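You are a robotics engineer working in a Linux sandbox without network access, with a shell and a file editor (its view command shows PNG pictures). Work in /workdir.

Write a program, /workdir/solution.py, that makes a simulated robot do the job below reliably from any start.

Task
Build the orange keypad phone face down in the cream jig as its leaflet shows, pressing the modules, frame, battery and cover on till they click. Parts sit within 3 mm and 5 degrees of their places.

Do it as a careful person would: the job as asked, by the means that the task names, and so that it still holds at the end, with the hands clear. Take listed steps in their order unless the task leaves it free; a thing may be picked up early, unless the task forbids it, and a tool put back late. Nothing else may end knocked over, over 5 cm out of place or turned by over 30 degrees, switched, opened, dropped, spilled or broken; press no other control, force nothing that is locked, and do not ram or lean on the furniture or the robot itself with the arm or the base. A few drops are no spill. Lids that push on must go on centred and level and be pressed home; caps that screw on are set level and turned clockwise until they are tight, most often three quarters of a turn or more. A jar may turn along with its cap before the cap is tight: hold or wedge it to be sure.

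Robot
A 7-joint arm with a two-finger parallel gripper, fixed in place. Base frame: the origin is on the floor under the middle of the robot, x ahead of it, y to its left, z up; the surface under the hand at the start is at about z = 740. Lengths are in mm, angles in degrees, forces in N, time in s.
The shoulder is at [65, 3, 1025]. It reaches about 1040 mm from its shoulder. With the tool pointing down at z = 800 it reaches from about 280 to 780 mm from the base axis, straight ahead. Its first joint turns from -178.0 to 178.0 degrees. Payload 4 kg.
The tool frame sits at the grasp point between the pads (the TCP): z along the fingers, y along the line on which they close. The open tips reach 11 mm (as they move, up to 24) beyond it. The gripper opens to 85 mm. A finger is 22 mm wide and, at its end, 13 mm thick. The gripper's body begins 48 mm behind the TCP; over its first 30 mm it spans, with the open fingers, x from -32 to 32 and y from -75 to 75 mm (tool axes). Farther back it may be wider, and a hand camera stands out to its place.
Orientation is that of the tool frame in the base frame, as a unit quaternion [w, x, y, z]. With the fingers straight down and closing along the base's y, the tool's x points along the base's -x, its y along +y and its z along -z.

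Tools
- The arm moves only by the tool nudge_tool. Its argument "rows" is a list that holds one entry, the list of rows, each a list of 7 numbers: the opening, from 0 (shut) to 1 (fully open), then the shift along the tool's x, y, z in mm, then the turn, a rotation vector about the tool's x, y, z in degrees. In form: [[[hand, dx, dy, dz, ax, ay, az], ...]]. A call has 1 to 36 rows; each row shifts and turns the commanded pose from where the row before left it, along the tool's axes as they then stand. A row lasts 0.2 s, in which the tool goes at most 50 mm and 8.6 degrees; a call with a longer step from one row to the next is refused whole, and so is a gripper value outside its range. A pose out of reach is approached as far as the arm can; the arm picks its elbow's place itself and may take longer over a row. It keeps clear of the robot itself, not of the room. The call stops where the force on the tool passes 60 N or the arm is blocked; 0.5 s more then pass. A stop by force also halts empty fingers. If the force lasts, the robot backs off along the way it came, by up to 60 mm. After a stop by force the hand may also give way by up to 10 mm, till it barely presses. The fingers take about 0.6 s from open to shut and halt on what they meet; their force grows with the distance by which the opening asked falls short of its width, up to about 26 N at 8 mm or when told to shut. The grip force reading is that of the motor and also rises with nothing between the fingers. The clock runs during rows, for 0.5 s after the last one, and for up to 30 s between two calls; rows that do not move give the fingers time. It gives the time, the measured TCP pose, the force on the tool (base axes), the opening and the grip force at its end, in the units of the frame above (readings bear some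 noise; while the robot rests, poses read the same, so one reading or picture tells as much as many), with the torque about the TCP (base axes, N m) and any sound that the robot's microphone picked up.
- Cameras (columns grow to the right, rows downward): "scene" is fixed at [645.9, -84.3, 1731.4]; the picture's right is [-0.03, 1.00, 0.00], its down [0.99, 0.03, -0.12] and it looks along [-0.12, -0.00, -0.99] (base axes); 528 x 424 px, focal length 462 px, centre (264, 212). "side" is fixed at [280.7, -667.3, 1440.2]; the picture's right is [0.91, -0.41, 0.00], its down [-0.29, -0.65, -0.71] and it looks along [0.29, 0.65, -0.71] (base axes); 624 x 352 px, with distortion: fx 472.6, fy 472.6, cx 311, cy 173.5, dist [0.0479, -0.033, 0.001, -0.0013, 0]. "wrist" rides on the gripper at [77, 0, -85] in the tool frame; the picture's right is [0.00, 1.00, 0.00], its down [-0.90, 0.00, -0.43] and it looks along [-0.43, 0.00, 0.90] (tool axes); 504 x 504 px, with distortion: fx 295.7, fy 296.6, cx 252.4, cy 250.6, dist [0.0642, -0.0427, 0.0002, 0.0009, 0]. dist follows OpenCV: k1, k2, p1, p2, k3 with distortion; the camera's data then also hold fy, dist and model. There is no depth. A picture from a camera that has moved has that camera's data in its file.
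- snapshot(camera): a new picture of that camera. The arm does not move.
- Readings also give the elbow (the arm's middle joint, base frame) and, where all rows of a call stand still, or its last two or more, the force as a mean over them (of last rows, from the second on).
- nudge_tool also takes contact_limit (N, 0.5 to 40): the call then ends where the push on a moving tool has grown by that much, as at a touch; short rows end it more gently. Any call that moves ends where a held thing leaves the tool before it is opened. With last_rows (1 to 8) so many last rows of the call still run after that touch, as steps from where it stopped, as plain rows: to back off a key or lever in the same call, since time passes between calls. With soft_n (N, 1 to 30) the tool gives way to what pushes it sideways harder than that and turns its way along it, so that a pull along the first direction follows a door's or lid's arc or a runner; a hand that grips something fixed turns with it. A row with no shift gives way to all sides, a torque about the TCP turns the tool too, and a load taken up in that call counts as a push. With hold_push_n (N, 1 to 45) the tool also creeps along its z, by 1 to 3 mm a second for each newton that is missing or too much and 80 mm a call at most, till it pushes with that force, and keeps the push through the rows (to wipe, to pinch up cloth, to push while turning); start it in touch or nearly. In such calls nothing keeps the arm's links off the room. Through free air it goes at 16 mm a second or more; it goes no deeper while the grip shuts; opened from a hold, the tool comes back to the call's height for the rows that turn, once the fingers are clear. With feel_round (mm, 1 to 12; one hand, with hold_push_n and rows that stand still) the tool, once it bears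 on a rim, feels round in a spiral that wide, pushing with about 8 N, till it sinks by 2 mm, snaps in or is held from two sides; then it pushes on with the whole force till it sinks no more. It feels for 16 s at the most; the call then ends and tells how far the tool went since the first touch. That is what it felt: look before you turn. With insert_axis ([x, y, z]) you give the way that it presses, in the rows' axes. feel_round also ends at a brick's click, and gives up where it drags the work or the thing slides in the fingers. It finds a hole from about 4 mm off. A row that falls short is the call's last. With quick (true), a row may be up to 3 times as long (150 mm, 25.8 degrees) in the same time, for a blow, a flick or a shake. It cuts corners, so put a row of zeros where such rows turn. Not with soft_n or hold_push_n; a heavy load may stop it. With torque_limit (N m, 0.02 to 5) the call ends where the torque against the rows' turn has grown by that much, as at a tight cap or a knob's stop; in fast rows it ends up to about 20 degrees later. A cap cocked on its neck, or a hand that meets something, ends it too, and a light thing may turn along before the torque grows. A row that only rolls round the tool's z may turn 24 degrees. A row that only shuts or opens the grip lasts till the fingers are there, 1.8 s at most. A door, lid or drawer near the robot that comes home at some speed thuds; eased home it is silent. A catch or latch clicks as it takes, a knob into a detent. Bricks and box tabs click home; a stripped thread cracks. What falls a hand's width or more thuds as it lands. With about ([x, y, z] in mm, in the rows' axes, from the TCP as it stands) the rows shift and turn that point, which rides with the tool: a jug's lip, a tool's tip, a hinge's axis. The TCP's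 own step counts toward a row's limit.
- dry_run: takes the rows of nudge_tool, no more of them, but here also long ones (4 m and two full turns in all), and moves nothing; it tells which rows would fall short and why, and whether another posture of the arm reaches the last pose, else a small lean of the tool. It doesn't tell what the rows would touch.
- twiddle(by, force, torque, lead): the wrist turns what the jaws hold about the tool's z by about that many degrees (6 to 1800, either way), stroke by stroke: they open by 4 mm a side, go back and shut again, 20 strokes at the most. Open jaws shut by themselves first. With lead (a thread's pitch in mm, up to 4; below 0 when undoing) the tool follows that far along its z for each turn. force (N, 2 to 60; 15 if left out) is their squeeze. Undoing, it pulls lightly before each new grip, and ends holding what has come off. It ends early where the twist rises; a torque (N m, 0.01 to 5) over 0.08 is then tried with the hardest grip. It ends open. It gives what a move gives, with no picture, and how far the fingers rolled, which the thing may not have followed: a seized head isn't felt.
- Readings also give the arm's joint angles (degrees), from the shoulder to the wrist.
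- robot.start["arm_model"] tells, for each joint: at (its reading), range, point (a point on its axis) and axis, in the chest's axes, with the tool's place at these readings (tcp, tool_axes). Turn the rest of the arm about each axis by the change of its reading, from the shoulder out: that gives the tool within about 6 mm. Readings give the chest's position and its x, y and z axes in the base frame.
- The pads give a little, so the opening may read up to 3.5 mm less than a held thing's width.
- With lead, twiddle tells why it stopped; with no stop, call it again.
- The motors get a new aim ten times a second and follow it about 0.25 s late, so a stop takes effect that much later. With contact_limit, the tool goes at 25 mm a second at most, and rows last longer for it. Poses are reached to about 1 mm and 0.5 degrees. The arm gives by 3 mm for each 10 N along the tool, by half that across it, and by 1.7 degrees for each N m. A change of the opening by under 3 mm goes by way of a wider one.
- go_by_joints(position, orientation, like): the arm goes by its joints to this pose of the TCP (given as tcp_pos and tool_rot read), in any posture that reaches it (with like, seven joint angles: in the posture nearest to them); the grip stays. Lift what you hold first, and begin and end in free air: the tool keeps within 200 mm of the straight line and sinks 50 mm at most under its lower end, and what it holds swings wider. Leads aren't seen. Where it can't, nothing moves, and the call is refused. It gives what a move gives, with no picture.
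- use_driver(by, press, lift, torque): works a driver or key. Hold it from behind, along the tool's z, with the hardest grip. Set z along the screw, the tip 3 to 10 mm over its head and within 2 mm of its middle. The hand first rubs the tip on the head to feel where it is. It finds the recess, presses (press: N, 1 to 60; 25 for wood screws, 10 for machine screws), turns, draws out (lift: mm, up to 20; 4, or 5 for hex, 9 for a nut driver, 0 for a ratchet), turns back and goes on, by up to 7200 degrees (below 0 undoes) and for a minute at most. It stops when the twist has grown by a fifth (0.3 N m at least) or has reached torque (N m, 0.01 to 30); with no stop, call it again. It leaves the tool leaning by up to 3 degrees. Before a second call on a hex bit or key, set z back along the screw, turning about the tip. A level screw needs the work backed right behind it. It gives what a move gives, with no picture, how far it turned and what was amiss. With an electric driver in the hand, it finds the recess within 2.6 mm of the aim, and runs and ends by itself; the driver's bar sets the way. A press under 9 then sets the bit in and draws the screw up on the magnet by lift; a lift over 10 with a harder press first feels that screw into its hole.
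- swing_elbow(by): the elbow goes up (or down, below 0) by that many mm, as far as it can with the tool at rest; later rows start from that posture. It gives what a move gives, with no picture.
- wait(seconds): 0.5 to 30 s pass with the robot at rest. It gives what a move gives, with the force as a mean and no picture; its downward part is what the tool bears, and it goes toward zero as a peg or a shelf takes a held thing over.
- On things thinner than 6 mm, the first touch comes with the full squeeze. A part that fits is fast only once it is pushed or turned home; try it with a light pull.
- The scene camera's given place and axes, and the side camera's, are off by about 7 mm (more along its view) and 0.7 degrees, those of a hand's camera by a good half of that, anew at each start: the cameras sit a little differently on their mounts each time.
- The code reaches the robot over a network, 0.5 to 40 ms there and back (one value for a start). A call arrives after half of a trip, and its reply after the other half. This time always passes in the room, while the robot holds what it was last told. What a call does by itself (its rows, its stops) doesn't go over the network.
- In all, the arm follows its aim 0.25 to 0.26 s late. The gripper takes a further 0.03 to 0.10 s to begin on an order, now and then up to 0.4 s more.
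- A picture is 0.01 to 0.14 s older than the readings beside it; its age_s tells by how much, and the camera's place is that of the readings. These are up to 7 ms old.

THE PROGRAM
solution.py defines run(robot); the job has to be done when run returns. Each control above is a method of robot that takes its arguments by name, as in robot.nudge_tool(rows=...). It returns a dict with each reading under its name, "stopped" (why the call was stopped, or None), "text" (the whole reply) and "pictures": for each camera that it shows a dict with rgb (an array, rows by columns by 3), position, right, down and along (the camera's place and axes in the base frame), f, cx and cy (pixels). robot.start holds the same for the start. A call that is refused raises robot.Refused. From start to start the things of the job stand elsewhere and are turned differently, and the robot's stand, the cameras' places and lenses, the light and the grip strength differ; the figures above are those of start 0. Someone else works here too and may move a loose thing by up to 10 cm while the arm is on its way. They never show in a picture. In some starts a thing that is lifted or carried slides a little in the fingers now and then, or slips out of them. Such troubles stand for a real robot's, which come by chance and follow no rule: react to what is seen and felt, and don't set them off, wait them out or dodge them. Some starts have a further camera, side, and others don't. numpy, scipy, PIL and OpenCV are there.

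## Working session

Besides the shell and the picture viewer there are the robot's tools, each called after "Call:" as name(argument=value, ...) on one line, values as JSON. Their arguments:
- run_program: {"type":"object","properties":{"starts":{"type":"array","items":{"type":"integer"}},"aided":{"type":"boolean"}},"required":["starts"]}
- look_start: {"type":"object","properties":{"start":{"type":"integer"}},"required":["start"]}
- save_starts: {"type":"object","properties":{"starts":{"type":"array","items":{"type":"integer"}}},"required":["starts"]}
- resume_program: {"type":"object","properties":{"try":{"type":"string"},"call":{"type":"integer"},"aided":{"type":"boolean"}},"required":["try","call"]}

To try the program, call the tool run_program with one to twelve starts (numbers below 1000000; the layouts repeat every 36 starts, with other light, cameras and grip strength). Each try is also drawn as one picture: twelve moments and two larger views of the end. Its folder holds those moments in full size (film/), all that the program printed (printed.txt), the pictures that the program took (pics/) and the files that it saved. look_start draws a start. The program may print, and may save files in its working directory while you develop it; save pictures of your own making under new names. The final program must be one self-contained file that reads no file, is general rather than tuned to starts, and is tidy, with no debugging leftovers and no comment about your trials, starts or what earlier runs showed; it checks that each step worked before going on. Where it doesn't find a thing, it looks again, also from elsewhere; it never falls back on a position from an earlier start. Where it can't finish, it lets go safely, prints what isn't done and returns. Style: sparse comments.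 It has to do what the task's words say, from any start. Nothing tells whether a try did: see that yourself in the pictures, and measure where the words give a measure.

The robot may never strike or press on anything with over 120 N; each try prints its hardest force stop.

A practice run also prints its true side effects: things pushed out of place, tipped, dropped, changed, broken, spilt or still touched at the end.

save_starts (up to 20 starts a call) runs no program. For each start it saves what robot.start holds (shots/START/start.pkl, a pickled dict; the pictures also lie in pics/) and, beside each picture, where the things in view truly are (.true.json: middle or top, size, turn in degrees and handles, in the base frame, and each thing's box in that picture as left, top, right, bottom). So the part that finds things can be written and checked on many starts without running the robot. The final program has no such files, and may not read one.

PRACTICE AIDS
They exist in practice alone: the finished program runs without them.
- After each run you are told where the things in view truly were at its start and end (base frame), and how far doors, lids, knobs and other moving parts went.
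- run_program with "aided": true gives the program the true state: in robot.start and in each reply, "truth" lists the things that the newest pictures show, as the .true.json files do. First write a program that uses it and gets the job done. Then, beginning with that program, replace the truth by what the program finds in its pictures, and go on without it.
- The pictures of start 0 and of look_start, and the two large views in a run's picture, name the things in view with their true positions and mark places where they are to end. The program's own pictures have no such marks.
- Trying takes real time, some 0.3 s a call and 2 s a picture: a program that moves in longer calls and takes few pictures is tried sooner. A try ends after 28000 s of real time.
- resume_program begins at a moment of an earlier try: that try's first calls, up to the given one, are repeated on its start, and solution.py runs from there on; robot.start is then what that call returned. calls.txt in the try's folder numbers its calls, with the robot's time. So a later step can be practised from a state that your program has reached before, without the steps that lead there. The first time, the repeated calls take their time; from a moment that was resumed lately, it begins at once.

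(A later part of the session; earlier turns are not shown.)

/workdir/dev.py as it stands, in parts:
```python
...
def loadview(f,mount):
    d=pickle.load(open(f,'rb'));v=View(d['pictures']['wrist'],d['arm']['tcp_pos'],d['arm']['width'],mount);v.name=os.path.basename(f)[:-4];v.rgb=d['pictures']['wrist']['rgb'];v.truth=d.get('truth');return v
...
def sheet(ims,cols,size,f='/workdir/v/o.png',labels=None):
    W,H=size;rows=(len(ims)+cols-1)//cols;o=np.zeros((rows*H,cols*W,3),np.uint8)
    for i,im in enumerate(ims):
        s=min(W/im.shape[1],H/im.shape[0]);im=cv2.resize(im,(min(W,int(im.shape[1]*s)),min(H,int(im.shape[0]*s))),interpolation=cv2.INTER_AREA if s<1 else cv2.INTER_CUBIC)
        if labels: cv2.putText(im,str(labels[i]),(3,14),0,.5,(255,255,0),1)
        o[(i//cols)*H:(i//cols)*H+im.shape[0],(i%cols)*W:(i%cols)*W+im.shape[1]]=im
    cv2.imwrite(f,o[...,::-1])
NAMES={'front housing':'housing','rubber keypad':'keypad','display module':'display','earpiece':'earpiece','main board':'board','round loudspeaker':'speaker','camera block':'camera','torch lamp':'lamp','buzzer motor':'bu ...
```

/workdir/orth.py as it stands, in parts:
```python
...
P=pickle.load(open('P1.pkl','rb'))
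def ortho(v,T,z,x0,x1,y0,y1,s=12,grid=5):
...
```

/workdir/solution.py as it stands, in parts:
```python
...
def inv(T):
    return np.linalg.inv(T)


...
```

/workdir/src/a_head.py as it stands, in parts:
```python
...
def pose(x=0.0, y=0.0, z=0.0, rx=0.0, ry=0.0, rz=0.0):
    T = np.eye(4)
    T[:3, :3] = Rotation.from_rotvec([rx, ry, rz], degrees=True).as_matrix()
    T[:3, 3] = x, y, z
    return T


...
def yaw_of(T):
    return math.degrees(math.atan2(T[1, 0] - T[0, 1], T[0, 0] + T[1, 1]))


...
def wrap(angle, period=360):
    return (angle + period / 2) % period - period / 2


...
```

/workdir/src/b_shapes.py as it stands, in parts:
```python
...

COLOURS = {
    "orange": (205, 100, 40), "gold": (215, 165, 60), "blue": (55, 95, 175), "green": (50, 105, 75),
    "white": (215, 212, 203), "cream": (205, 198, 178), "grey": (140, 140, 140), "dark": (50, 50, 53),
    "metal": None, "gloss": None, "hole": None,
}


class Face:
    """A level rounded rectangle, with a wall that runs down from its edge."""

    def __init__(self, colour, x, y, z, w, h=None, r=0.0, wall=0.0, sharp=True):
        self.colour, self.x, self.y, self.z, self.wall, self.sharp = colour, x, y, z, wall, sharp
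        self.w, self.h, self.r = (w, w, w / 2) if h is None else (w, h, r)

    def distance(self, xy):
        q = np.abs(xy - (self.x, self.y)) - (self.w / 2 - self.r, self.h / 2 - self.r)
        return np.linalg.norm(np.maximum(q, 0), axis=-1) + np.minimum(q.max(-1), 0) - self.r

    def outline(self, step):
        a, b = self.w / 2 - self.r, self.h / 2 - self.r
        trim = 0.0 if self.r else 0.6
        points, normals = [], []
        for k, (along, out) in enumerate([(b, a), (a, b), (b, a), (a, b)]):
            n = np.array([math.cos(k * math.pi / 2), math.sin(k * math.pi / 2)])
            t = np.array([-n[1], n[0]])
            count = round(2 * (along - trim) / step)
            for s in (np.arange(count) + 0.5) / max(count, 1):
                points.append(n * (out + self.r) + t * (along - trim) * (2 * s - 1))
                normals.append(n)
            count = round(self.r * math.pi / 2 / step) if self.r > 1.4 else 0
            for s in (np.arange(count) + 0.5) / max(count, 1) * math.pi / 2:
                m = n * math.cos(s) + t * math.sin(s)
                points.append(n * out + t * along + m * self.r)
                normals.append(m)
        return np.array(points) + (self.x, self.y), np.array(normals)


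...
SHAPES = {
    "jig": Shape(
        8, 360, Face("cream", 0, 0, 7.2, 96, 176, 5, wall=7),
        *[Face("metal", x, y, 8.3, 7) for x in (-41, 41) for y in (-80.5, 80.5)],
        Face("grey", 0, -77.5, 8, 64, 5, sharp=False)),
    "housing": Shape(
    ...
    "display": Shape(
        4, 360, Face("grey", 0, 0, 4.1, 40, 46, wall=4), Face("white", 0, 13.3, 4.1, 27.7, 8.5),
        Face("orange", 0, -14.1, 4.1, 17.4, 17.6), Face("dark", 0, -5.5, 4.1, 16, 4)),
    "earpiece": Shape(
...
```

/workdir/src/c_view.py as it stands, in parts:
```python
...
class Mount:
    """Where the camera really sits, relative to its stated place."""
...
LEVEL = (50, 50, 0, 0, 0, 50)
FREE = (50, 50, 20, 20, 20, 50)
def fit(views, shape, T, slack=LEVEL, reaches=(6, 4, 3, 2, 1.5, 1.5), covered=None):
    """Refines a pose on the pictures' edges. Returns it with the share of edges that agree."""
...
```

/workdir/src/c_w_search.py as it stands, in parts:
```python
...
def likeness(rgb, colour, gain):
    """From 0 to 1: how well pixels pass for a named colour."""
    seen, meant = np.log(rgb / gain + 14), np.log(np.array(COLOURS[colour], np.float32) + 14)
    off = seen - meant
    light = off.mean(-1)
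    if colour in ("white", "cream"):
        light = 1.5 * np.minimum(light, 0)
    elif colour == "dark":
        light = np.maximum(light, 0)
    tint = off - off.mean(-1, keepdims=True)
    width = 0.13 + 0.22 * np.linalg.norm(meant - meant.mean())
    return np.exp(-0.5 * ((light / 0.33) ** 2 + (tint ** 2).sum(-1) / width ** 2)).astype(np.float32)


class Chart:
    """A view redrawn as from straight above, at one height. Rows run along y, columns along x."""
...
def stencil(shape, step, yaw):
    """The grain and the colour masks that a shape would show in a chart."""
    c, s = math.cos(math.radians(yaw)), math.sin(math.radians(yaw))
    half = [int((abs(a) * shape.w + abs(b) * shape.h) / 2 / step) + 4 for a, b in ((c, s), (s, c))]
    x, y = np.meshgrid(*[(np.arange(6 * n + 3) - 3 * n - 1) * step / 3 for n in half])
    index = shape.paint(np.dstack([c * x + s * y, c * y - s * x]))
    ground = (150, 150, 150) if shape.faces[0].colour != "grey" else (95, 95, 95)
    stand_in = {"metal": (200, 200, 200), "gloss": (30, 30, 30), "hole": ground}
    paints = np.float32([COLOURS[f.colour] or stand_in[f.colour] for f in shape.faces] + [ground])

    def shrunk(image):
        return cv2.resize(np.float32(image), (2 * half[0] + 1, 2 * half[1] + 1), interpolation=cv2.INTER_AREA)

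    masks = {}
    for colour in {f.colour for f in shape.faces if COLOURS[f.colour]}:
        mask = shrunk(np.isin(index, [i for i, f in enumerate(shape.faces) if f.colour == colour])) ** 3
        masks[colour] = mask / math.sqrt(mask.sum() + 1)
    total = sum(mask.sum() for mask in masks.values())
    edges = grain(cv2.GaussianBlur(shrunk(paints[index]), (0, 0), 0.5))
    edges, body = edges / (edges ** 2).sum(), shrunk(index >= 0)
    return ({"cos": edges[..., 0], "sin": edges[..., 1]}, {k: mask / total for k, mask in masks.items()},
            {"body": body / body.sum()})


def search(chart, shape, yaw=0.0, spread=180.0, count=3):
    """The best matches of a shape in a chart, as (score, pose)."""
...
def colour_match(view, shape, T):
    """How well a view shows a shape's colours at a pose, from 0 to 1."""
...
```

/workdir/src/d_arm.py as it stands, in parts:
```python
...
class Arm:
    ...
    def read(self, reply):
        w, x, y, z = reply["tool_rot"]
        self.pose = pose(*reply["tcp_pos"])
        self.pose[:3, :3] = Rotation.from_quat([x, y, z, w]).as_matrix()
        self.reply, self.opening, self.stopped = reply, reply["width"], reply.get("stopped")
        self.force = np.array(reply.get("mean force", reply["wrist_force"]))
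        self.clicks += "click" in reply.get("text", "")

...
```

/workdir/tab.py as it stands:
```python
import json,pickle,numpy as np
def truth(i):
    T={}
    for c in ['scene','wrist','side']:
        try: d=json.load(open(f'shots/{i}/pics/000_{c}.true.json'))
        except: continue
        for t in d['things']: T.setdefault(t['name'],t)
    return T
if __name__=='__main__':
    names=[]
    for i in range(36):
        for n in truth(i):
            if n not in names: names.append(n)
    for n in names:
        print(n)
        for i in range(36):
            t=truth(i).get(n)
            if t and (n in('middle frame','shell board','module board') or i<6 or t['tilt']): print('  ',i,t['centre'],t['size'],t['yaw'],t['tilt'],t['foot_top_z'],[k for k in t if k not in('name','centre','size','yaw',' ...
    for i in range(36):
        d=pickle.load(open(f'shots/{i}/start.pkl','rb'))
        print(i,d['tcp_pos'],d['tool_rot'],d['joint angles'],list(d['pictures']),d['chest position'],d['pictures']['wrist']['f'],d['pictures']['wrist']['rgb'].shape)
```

```bash
cd /workdir; python3 - <<'EOF'
s=open('src/b_shapes.py').read()
i=s.index('COLOURS = {');j=s.index('class Face')
s=s[:i]+'''COLOURS = {
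    "orange": (222, 120, 52), "gold": (195, 155, 65), "blue": (68, 98, 145), "green": (76, 112, 92),
    "white": (205, 198, 185), "cream": (195, 185, 165), "silver": (180, 176, 170), "grey": (135, 131, 125),
    "dark": (58, 55, 52), "metal": None, "gloss": None, "hole": None,
}


'''+s[j:]
s=s.replace('''Face("grey", 0, 0, 4.1, 40, 46, wall=4), Face("white", 0, 13.3, 4.1, 27.7, 8.5),
        Face("orange", 0, -14.1''','''Face("silver", 0, 0, 4.1, 40, 46, wall=4), Face("metal", 0, 13.3, 4.1, 27.7, 8.5),
        Face("gold", 0, -14.1''')
open('src/b_shapes.py','w').write(s)
s=open('src/c_w_search.py').read()
s=s.replace('''    width = 0.13 + 0.22 * np.linalg.norm(meant - meant.mean())
    return np.exp(-0.5 * ((light / 0.33) ** 2 + (tint ** 2).sum(-1) / width ** 2)).astype(np.float32)''','''    vivid = np.linalg.norm(meant - meant.mean())
    miss = (light / (0.33 + 0.3 * vivid)) ** 2 + (tint ** 2).sum(-1) / (0.13 + 0.25 * vivid) ** 2
    return np.exp(-0.5 * miss).astype(np.float32)''')
s=s.replace('''    ground = (150, 150, 150) if shape.faces[0].colour != "grey" else (95, 95, 95)
''','''    ground = (110, 110, 110) if shape.faces[0].colour != "green" else (150, 150, 150)
''')
open('src/c_w_search.py','w').write(s)
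EOF
cat > det.py <<'EOF'
from dev import *
from collections import defaultdict
from multiprocessing import Pool
cv2.setNumThreads(1)
def one(d):
    m=Mount();vs=[loadview(f,m) for f in sorted(glob.glob(d+'/*_sv.pkl'))];tr={NAMES[k]:t for k,t in pickle.load(open(d+'/truth.pkl','rb')).items() if k in NAMES}
    t0=time.time();res=defaultdict(list)
    for v in vs:
        ch={}
        for n,sh in SHAPES.items():
            step=3. if sh.h>100 else 2. if sh.h>40 else 1.
            if step not in ch: ch[step]=Chart(v,756,step)
            for sc,T in search(ch[step],sh,count=2):
                if sc<.1: continue
                T,q=fit([v],sh,T,FREE if sh.h>100 else LEVEL,reaches=(4,3,2));c=colour_match(v,sh,T)
                res[n].append((sc,q,c,T,v))
    o=['']*3
    for n in SHAPES:
        r=sorted(res[n],key=lambda r:-r[0])
        ref=np.array(tr[n]['centre'][:2]) if n in tr else r[0][3][:2,3]
        ok=lambda T:np.linalg.norm(T[:2,3]-ref)<18 and (n not in tr or not SHAPES[n].period or abs(wrap(yaw_of(T)-tr[n]['yaw'],SHAPES[n].period))<20)
        g=[x for x in r if ok(x[3])];b=[x for x in r if not ok(x[3])]
        for k,f in enumerate([lambda x:x[0],lambda x:x[1]*x[2],lambda x:(x[0]*x[1]*x[2])**.5]):
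            o[k]+=' %s %2d/%2d'%(n[:3],100*max(map(f,g),default=0),100*max(map(f,b),default=0))
    return d[-7:],o
if __name__=='__main__':
    R=Pool(2).map(one,[d for run in sys.argv[1:] for d in sorted(glob.glob('runs/%s_*'%run))])
    for k in range(3):
        for d,o in R: print(d,o[k])
        print()
EOF
timeout 500 python3 det.py 015
```

```text
_start0  jig 67/51 hou 91/40 key 70/36 dis 74/27 ear 42/39 boa 42/36 spe 67/44 buz 25/30 cam 39/45 lam 77/93 fra 48/31 bat 68/28 cov 68/62
start11  jig 68/66 hou 82/26 key 68/38 dis 77/35 ear 31/32 boa 66/35 spe 88/43 buz 34/28 cam 33/39 lam 79/88 fra 72/42 bat 77/28 cov 37/53
start13  jig 85/46 hou 83/54 key 64/42 dis 74/35 ear 24/40 boa 70/31 spe 88/35 buz 56/28 cam 75/41 lam 85/80 fra 54/40 bat 70/29 cov 88/54
_start2  jig 68/45 hou 58/26 key 57/38 dis 86/34 ear 49/44 boa 63/37 spe 98/39 buz 63/27 cam 80/54 lam 77/68 fra 39/41 bat 58/28 cov 33/34
_start7  jig 92/39 hou 78/48 key 72/38 dis 85/38 ear 47/40 boa 71/40 spe 96/30 buz 62/27 cam 60/41 lam 94/80 fra 50/41 bat 62/30 cov 85/53
_start8  jig 85/59 hou 79/48 key 67/37 dis 79/36 ear 53/44 boa 52/36 spe 97/36 buz 68/27 cam 82/48 lam 93/79 fra 76/41 bat 68/31 cov 82/50

_start0  jig 41/41 hou 78/43 key 75/17 dis 64/26 ear 45/28 boa 53/15 spe 61/39 buz 19/34 cam 43/35 lam 56/82 fra 57/17 bat 62/24 cov 74/27
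start11  jig 49/73 hou 63/40 key 75/19 dis 64/26 ear 39/35 boa 67/20 spe 63/45 buz 31/35 cam 40/40 lam 61/66 fra 75/34 bat 51/27 cov 48/33
start13  jig 79/44 hou 80/50 key 78/17 dis 67/22 ear 28/35 boa 66/27 spe 86/18 buz 55/24 cam 68/37 lam 60/42 fra 65/42 bat 68/25 cov 84/21
_start2  jig 69/45 hou 52/26 key 68/16 dis 74/29 ear 51/34 boa 71/20 spe 79/38 buz 51/33 cam 97/49 lam 61/29 fra 42/21 bat 42/25 cov 38/16
_start7  jig 86/39 hou 68/43 key 85/17 dis 74/28 ear 54/33 boa 76/16 spe 87/44 buz 53/34 cam 71/47 lam 66/55 fra 48/13 bat 51/26 cov 83/23
_start8  jig 87/42 hou 68/54 key 79/20 dis 69/43 ear 55/29 boa 61/11 spe 81/55 buz 61/26 cam 97/53 lam 70/46 fra 53/18 bat 60/35 cov 75/19

_start0  jig 52/45 hou 84/41 key 72/24 dis 69/27 ear 43/33 boa 47/23 spe 64/28 buz 22/32 cam 41/37 lam 66/87 fra 52/19 bat 65/26 cov 71/41
start11  jig 58/70 hou 69/31 key 71/23 dis 70/30 ear 35/33 boa 66/24 spe 75/31 buz 33/29 cam 36/38 lam 70/76 fra 73/33 bat 63/27 cov 42/33
start13  jig 79/44 hou 81/50 key 70/26 dis 69/26 ear 26/35 boa 68/29 spe 87/25 buz 55/25 cam 71/37 lam 71/58 fra 59/36 bat 69/26 cov 85/30
_start2  jig 69/45 hou 55/24 key 62/24 dis 80/29 ear 50/37 boa 67/27 spe 88/31 buz 56/27 cam 88/52 lam 69/42 fra 41/27 bat 49/26 cov 35/23
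_start7  jig 89/37 hou 73/45 key 78/25 dis 80/31 ear 51/34 boa 70/25 spe 91/35 buz 57/30 cam 61/39 lam 79/67 fra 49/22 bat 56/27 cov 84/34
_start8  jig 85/47 hou 65/48 key 71/26 dis 70/36 ear 54/34 boa 56/18 spe 88/41 buz 61/26 cam 89/51 lam 81/60 fra 64/24 bat 64/30 cov 79/30
```

```bash
cd /workdir; cat > t.py <<'EOF'
from dev import *
from tab import truth
from matplotlib import use
EOF
cat > t.py <<'EOF'
from dev import *
from tab import truth
ims=[];lab=[];seen=set()
for i in range(36):
    tr=truth(i);f=tr['middle frame'];d=pickle.load(open('shots/%d/start.pkl'%i,'rb'))
    for n,t in tr.items():
        if n not in NAMES and n not in seen: seen.add(n);print(n,t['size'],t['foot_top_z'],t['tilt'])
    p=d['pictures']['scene'];R=np.array([p['right'],p['down'],p['along']])
    X,Y=np.meshgrid(np.arange(130,-130,-1.),np.arange(130,-130,-1.),indexing='ij')
    q=(np.dstack([X+f['centre'][0],Y+f['centre'][1],np.full(X.shape,752.)])-p['position'])@R.T
    im=cv2.remap(p['rgb'],(q[...,0]/q[...,2]*p['f']+p['cx']).astype(np.float32),(q[...,1]/q[...,2]*p['f']+p['cy']).astype(np.float32),cv2.INTER_CUBIC)
    ims.append(im);lab.append('%d r%d y%d t%d z%d'%(i,np.hypot(f['centre'][0]-60,f['centre'][1]),f['yaw'],f['tilt'],f['centre'][2]))
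sheet(ims,9,(220,220),labels=lab)
EOF
python3 t.py
```

```text
shell board [180.0, 312.0, 12.0] [740.0, 752.0] 0
module board [170.0, 272.0, 12.0] [740.0, 752.0] 0
push button [12.0, 12.0, 10.0] [752.0, 762.0] 0
port bung [38.0, 15.0, 10.0] [752.0, 762.0] 0
fittings board [160.0, 120.0, 12.0] [740.0, 752.0] 0
charge display [24.0, 13.0, 11.0] [752.0, 763.0] 0
circuit board [42.0, 86.0, 13.0] [752.0, 765.0] 0
```

View /workdir/v/o.png

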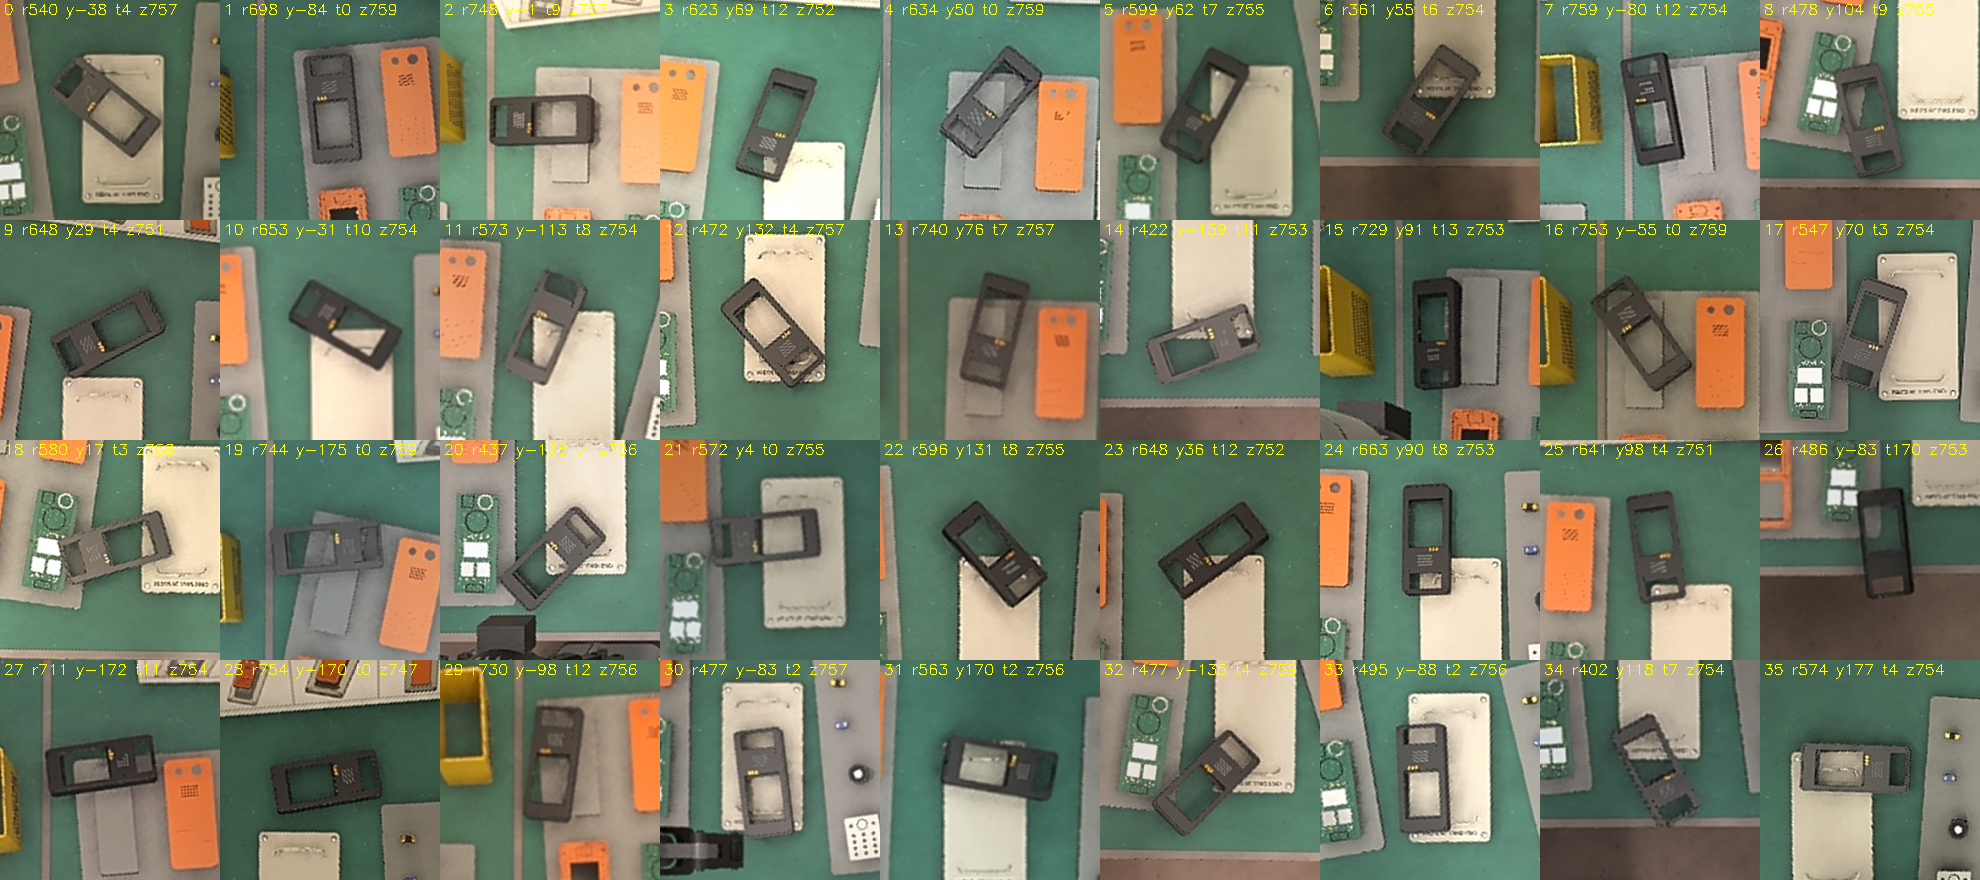

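```bash
cd /workdir; cat > t.py <<'EOF'
from orth import *
from tab import truth
d=pickle.load(open('shots/5/start.pkl','rb'));am=d['arm_model'];print(am.keys(),am['joints'][0],[k for k in d if k!='pictures'])
J=np.array([j['point'] for j in am['joints']]);print(J+d['chest position'],np.linalg.norm(J[3]-J[1]),np.linalg.norm(J[5]-J[3]),np.linalg.norm(np.array(am['tcp'])-J[5]))
o=[]
for i in range(36):
    t=truth(i);f=lambda n:pose(*t[n]['centre'][:2],0,rz=t[n]['yaw'])
    c=f('battery cover');s=c@pose(-90,0,0)
    o.append([*(inv(c)@f('front housing'))[:2,3],*(inv(c)@f('main board'))[:2,3],np.hypot(s[0,3]-60,s[1,3])])
o=np.array(o);print(o.mean(0),o.std(0),np.sort(o[:,4])[-8:])
ims=[]
for s,k in ((0,4),(11,4),(8,3)):
    v=loadview('runs/015_start%d/0%d_sv.pkl'%(s,k),Mount());t=truth(s)['battery cover'];T,q=fit([v],SHAPES['cover'],pose(*t['centre'][:2],751.4,rz=t['yaw']),reaches=(10,8,6,4,3,2))
    ims.append(ortho(v,T@pose(-90,0,0.6),0,-40,40,-75,75,4,10))
v=loadview(glob.glob('runs/014_start1/*look_cover.pkl')[0],m);ims.append(ortho(v,P['frame'],0,-40,40,-75,75,4,10))
v=loadview(glob.glob('runs/014_start1/*look_jig.pkl')[0],m);ims.append(ortho(v,P['jig'],8,-55,55,-93.75,93.75,3.2,10))
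cv2.imwrite('v/o.png',np.hstack(ims)[...,::-1])
EOF
python3 t.py
```

```text
Traceback (most recent call last):
  File "/workdir/t.py", line 3, in <module>
    d=pickle.load(open('shots/5/start.pkl','rb'));am=d['arm_model'];print(am.keys(),am['joints'][0],[k for k in d if k!='pictures'])
                                                                                    ~~^^^^^^^^^^
KeyError: 'joints'
```

View /workdir/v/o.png

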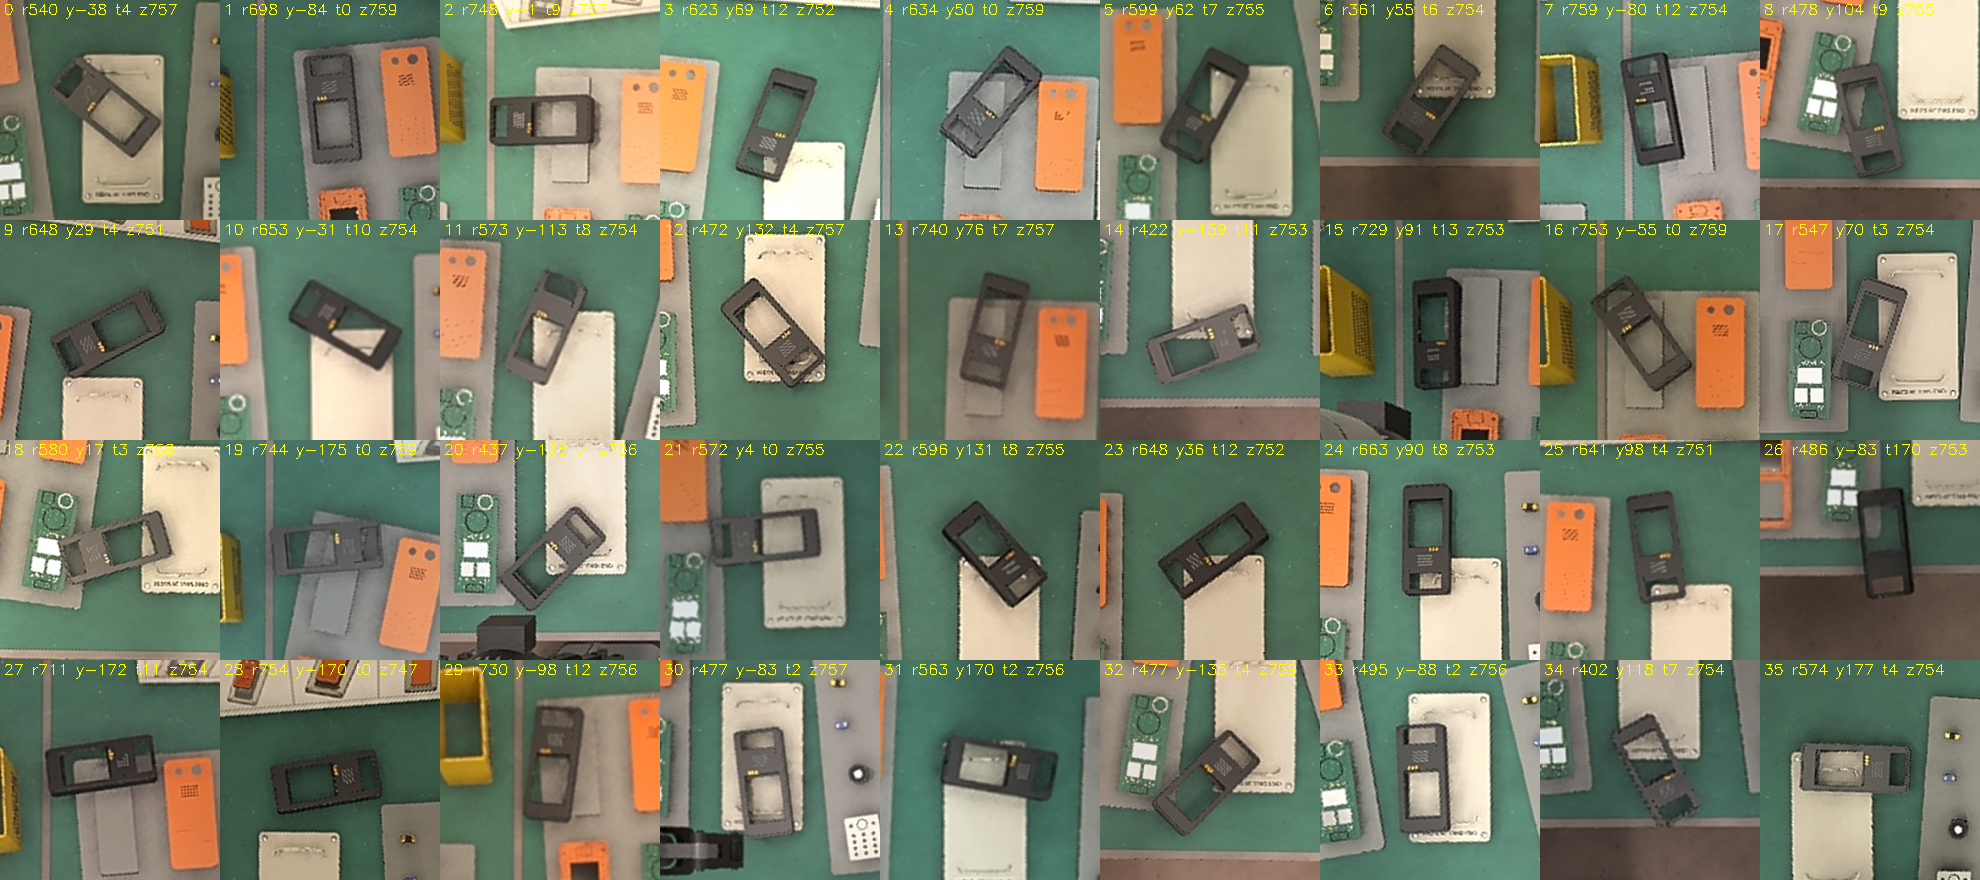

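```bash
cd /workdir; ls; wc -l src/*; cat src/a_head.py src/b_shapes.py
```

```text
P1.pkl
ba.py
base.py
det.py
dev.py
geo.py
kin.py
mk.py
off.py
orth.py
p
pics
runs
shots
show.py
solution.py
src
start0
t.py
tab.py
v
x1.py
x2.py
   53 src/a_head.py
  124 src/b_shapes.py
  148 src/c_view.py
  113 src/c_w_search.py
  105 src/d_arm.py
  543 total
"""Assembles the keypad phone in its jig, guided by the wrist camera and by touch.

Lengths are in mm and angles in degrees. A pose is a 4 x 4 matrix. A part's own frame has its
origin under its middle, y towards the phone's top end and z up.
"""
import functools
import math

import cv2
import numpy as np
from scipy import fft
from scipy.spatial.transform import Rotation


# ---------------------------------------------------------------- geometry

def pose(x=0.0, y=0.0, z=0.0, rx=0.0, ry=0.0, rz=0.0):
    T = np.eye(4)
    T[:3, :3] = Rotation.from_rotvec([rx, ry, rz], degrees=True).as_matrix()
    T[:3, 3] = x, y, z
    return T


def inv(T):
    return np.linalg.inv(T)


def apply(T, points):
    return np.asarray(points) @ T[:3, :3].T + T[:3, 3]


def turn_of(T):
    return Rotation.from_matrix(T[:3, :3]).as_rotvec(degrees=True)


def yaw_of(T):
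    return math.degrees(math.atan2(T[1, 0] - T[0, 1], T[0, 0] + T[1, 1]))


def tilt_of(T):
    return math.degrees(math.acos(np.clip(T[2, 2], -1, 1)))


def wrap(angle, period=360):
    return (angle + period / 2) % period - period / 2


def shifted(T, dx=0.0, dy=0.0, dz=0.0):
    return pose(dx, dy, dz) @ T


def gap(A, B):
    return float(np.linalg.norm(A[:2, 3] - B[:2, 3]))


# ---------------------------------------------------------------- what the things look like

COLOURS = {
    "orange": (222, 120, 52), "gold": (195, 155, 65), "blue": (68, 98, 145), "green": (76, 112, 92),
    "white": (205, 198, 185), "cream": (195, 185, 165), "silver": (180, 176, 170), "grey": (135, 131, 125),
    "dark": (58, 55, 52), "metal": None, "gloss": None, "hole": None,
}


class Face:
    """A level rounded rectangle, with a wall that runs down from its edge."""

    def __init__(self, colour, x, y, z, w, h=None, r=0.0, wall=0.0, sharp=True):
        self.colour, self.x, self.y, self.z, self.wall, self.sharp = colour, x, y, z, wall, sharp
        self.w, self.h, self.r = (w, w, w / 2) if h is None else (w, h, r)

    def distance(self, xy):
        q = np.abs(xy - (self.x, self.y)) - (self.w / 2 - self.r, self.h / 2 - self.r)
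        return np.linalg.norm(np.maximum(q, 0), axis=-1) + np.minimum(q.max(-1), 0) - self.r

    def outline(self, step):
        a, b = self.w / 2 - self.r, self.h / 2 - self.r
        trim = 0.0 if self.r else 0.6
        points, normals = [], []
        for k, (along, out) in enumerate([(b, a), (a, b), (b, a), (a, b)]):
            n = np.array([math.cos(k * math.pi / 2), math.sin(k * math.pi / 2)])
            t = np.array([-n[1], n[0]])
            count = round(2 * (along - trim) / step)
            for s in (np.arange(count) + 0.5) / max(count, 1):
                points.append(n * (out + self.r) + t * (along - trim) * (2 * s - 1))
                normals.append(n)
            count = round(self.r * math.pi / 2 / step) if self.r > 1.4 else 0
            for s in (np.arange(count) + 0.5) / max(count, 1) * math.pi / 2:
                m = n * math.cos(s) + t * math.sin(s)
                points.append(n * out + t * along + m * self.r)
                normals.append(m)
        return np.array(points) + (self.x, self.y), np.array(normals)


class Shape:
    """Faces in painting order, the first one being the outline, and the edge points that they give."""

    def __init__(self, height, period, *faces):
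        self.height, self.period, self.faces = height, period, faces
        self.w, self.h, self.top = faces[0].w, faces[0].h, faces[0].z
        rows = []
        for i, face in enumerate(faces):
            if not face.sharp:
                continue
            step = float(np.clip((face.w + face.h) / 24, 0.8, 2.0))
            for p, n in zip(*face.outline(step)):
                if any(f.distance(p) < 0.3 for f in faces[i + 1:]):
                    continue
                beside = [f.colour for f in faces[:i] if f.distance(p + 0.7 * n) < 0]
                inner, outer = COLOURS[face.colour], COLOURS[beside[-1]] if beside else None
                change = np.subtract(outer, inner) if inner and outer else np.zeros(3)
                side = -1 if face.colour == "hole" else 1
                rows.append([*p, face.z, *(side * n), 0, *(side * change / (np.linalg.norm(change) + 1e-9)), face.wall, i])
        rows = np.array(rows)
        self.points, self.normals, self.changes = rows[:, :3], rows[:, 3:6], rows[:, 6:9]
        self.walls, self.owner = rows[:, 9], rows[:, 10].astype(int)

        xy = np.dstack(np.meshgrid(np.linspace(-0.5, 0.5, 41) * self.w, np.linspace(-0.5, 0.5, 41) * self.h)).reshape(-1, 2)
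        index = self.paint(xy)
        plain = np.min([np.abs(face.distance(xy)) for face in faces], axis=0) > 0.6
        plain &= (index >= 0) & np.array([COLOURS[face.colour] is not None for face in faces])[index]
        self.spots = np.c_[xy, np.array([face.z for face in faces])[index]][plain]
        self.spot_colours = np.array([face.colour for face in faces])[index[plain]]

    def paint(self, xy):
        """Index of the face that shows at each place, -1 outside."""
        index = np.full(xy.shape[:-1], -1)
        for i, face in enumerate(self.faces):
            index[face.distance(xy) < 0] = i
        return index


SHAPES = {
    "jig": Shape(
        8, 360, Face("cream", 0, 0, 7.2, 96, 176, 5, wall=7),
        *[Face("metal", x, y, 8.3, 7) for x in (-41, 41) for y in (-80.5, 80.5)],
        Face("grey", 0, -77.5, 8, 64, 5, sharp=False)),
    "housing": Shape(
        10, 360, Face("orange", 0, 0, 5, 56, 128, 7, wall=4.5),
        Face("hole", 0, -31.7, 1.5, 36.6, 47, wall=1.5), Face("gloss", 0, 22.7, 1.7, 34, 39)),
    "keypad": Shape(
        6, 360, Face("white", 0, 0, 6, 40, 50, 1.5, wall=0.6),
        *[Face("dark", x, y, 6.1, 4.6) for x in (-11.8, 0, 11.8) for y in (3.2, -4.2, -11.6, -19)],
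        Face("dark", -13.3, 15, 6.1, 4.6), Face("dark", 13.3, 15, 6.1, 4.6),
        Face("dark", 0, 15.2, 6.1, 13.3), Face("white", 0, 15.2, 6.1, 10.5)),
    "display": Shape(
        4, 360, Face("silver", 0, 0, 4.1, 40, 46, wall=4), Face("metal", 0, 13.3, 4.1, 27.7, 8.5),
        Face("gold", 0, -14.1, 4.1, 17.4, 17.6), Face("dark", 0, -5.5, 4.1, 16, 4)),
    "earpiece": Shape(
        4, 180, Face("blue", 0, 0, 4, 16, 8, 1, wall=4),
        Face("gold", -4.5, 0, 4.2, 2.9, 4), Face("gold", 4.5, 0, 4.2, 2.9, 4)),
    "board": Shape(
        3, 360, Face("green", 0, 0, 1.2, 50.6, 117.8, 1.5, wall=1.2),
        Face("metal", 0, -6.9, 2.3, 27.8, 17.8), *[Face("metal", x, -30.4, 2.3, 14.8, 16.8) for x in (-9.5, 9.5)],
        Face("hole", -22.6, -3.8, 1.2, 3.1), Face("hole", 22.6, 54, 1.2, 3.1),
        Face("dark", 0, 26.6, 2.6, 28.4), Face("green", 0, 26.6, 2.4, 24.6),
        Face("dark", -10.5, 50.1, 2.6, 15.4, 15.4, 1.5), Face("green", -10.5, 50.1, 2.4, 12.6, 12.6),
        Face("white", 10.5, 50.1, 2.6, 17.8), Face("green", 10.5, 50.1, 2.4, 14.6),
        Face("dark", 0, -52.8, 2.6, 21.4, 10.4, 1.5), Face("green", 0, -52.8, 2.4, 18.5, 7.5)),
    "speaker": Shape(7, 0, Face("dark", 0, 0, 4.6, 24, wall=4.6), Face("metal", 0, 0, 6.8, 9.1)),
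    "buzzer": Shape(5, 180, Face("gold", 0, 0, 4.1, 18, 6.6, 1, wall=4), Face("dark", 0, 0, 5.1, 7.1, 7.2, wall=4)),
    "camera": Shape(8, 90, Face("dark", 0, 0, 5.5, 12, 12, 1, wall=5.5), Face("gloss", 0, 0, 8.1, 4.6)),
    "lamp": Shape(8, 0, Face("white", 0, 0, 8, 14, wall=8), Face("gold", 0, 0, 8.3, 4.7)),
    "frame": Shape(
        14, 360, Face("dark", 0, 0, 12.2, 56, 128, 7, wall=12),
        Face("hole", 0, -16.9, 12.2, 41, 57.2), Face("hole", 0, 50.9, 12.2, 37.6, 18),
        *[Face("gold", x, 14, 12.3, 2.6, 3.7) for x in (-14, -10, -6)],
        *[Face("grey", 0, y, 12.2, 18, 1.3) for y in (21.5, 25, 28.5, 32)]),
    "battery": Shape(
        9, 360, Face("white", 0, 0, 9, 40, 56, 1.5, wall=9), Face("blue", 0, 8.6, 9.2, 38.6, 12.1),
        *[Face("gold", x, 25.7, 9.2, 2.6, 3.7) for x in (-14, -10, -6)],
        Face("grey", 0, -16.5, 9, 23, 8, sharp=False)),
    "cover": Shape(
        4, 360, Face("orange", 0, 0, 4.4, 56, 128, 7, wall=4),
        Face("hole", -10.5, 50, 4.4, 9, wall=1), Face("hole", 10.5, 50, 4.4, 12.5, wall=1),
        *[Face("dark", 0, y, 4.4, 18, 1.3) for y in (20.5, 24, 27.5, 31)]),
}
```

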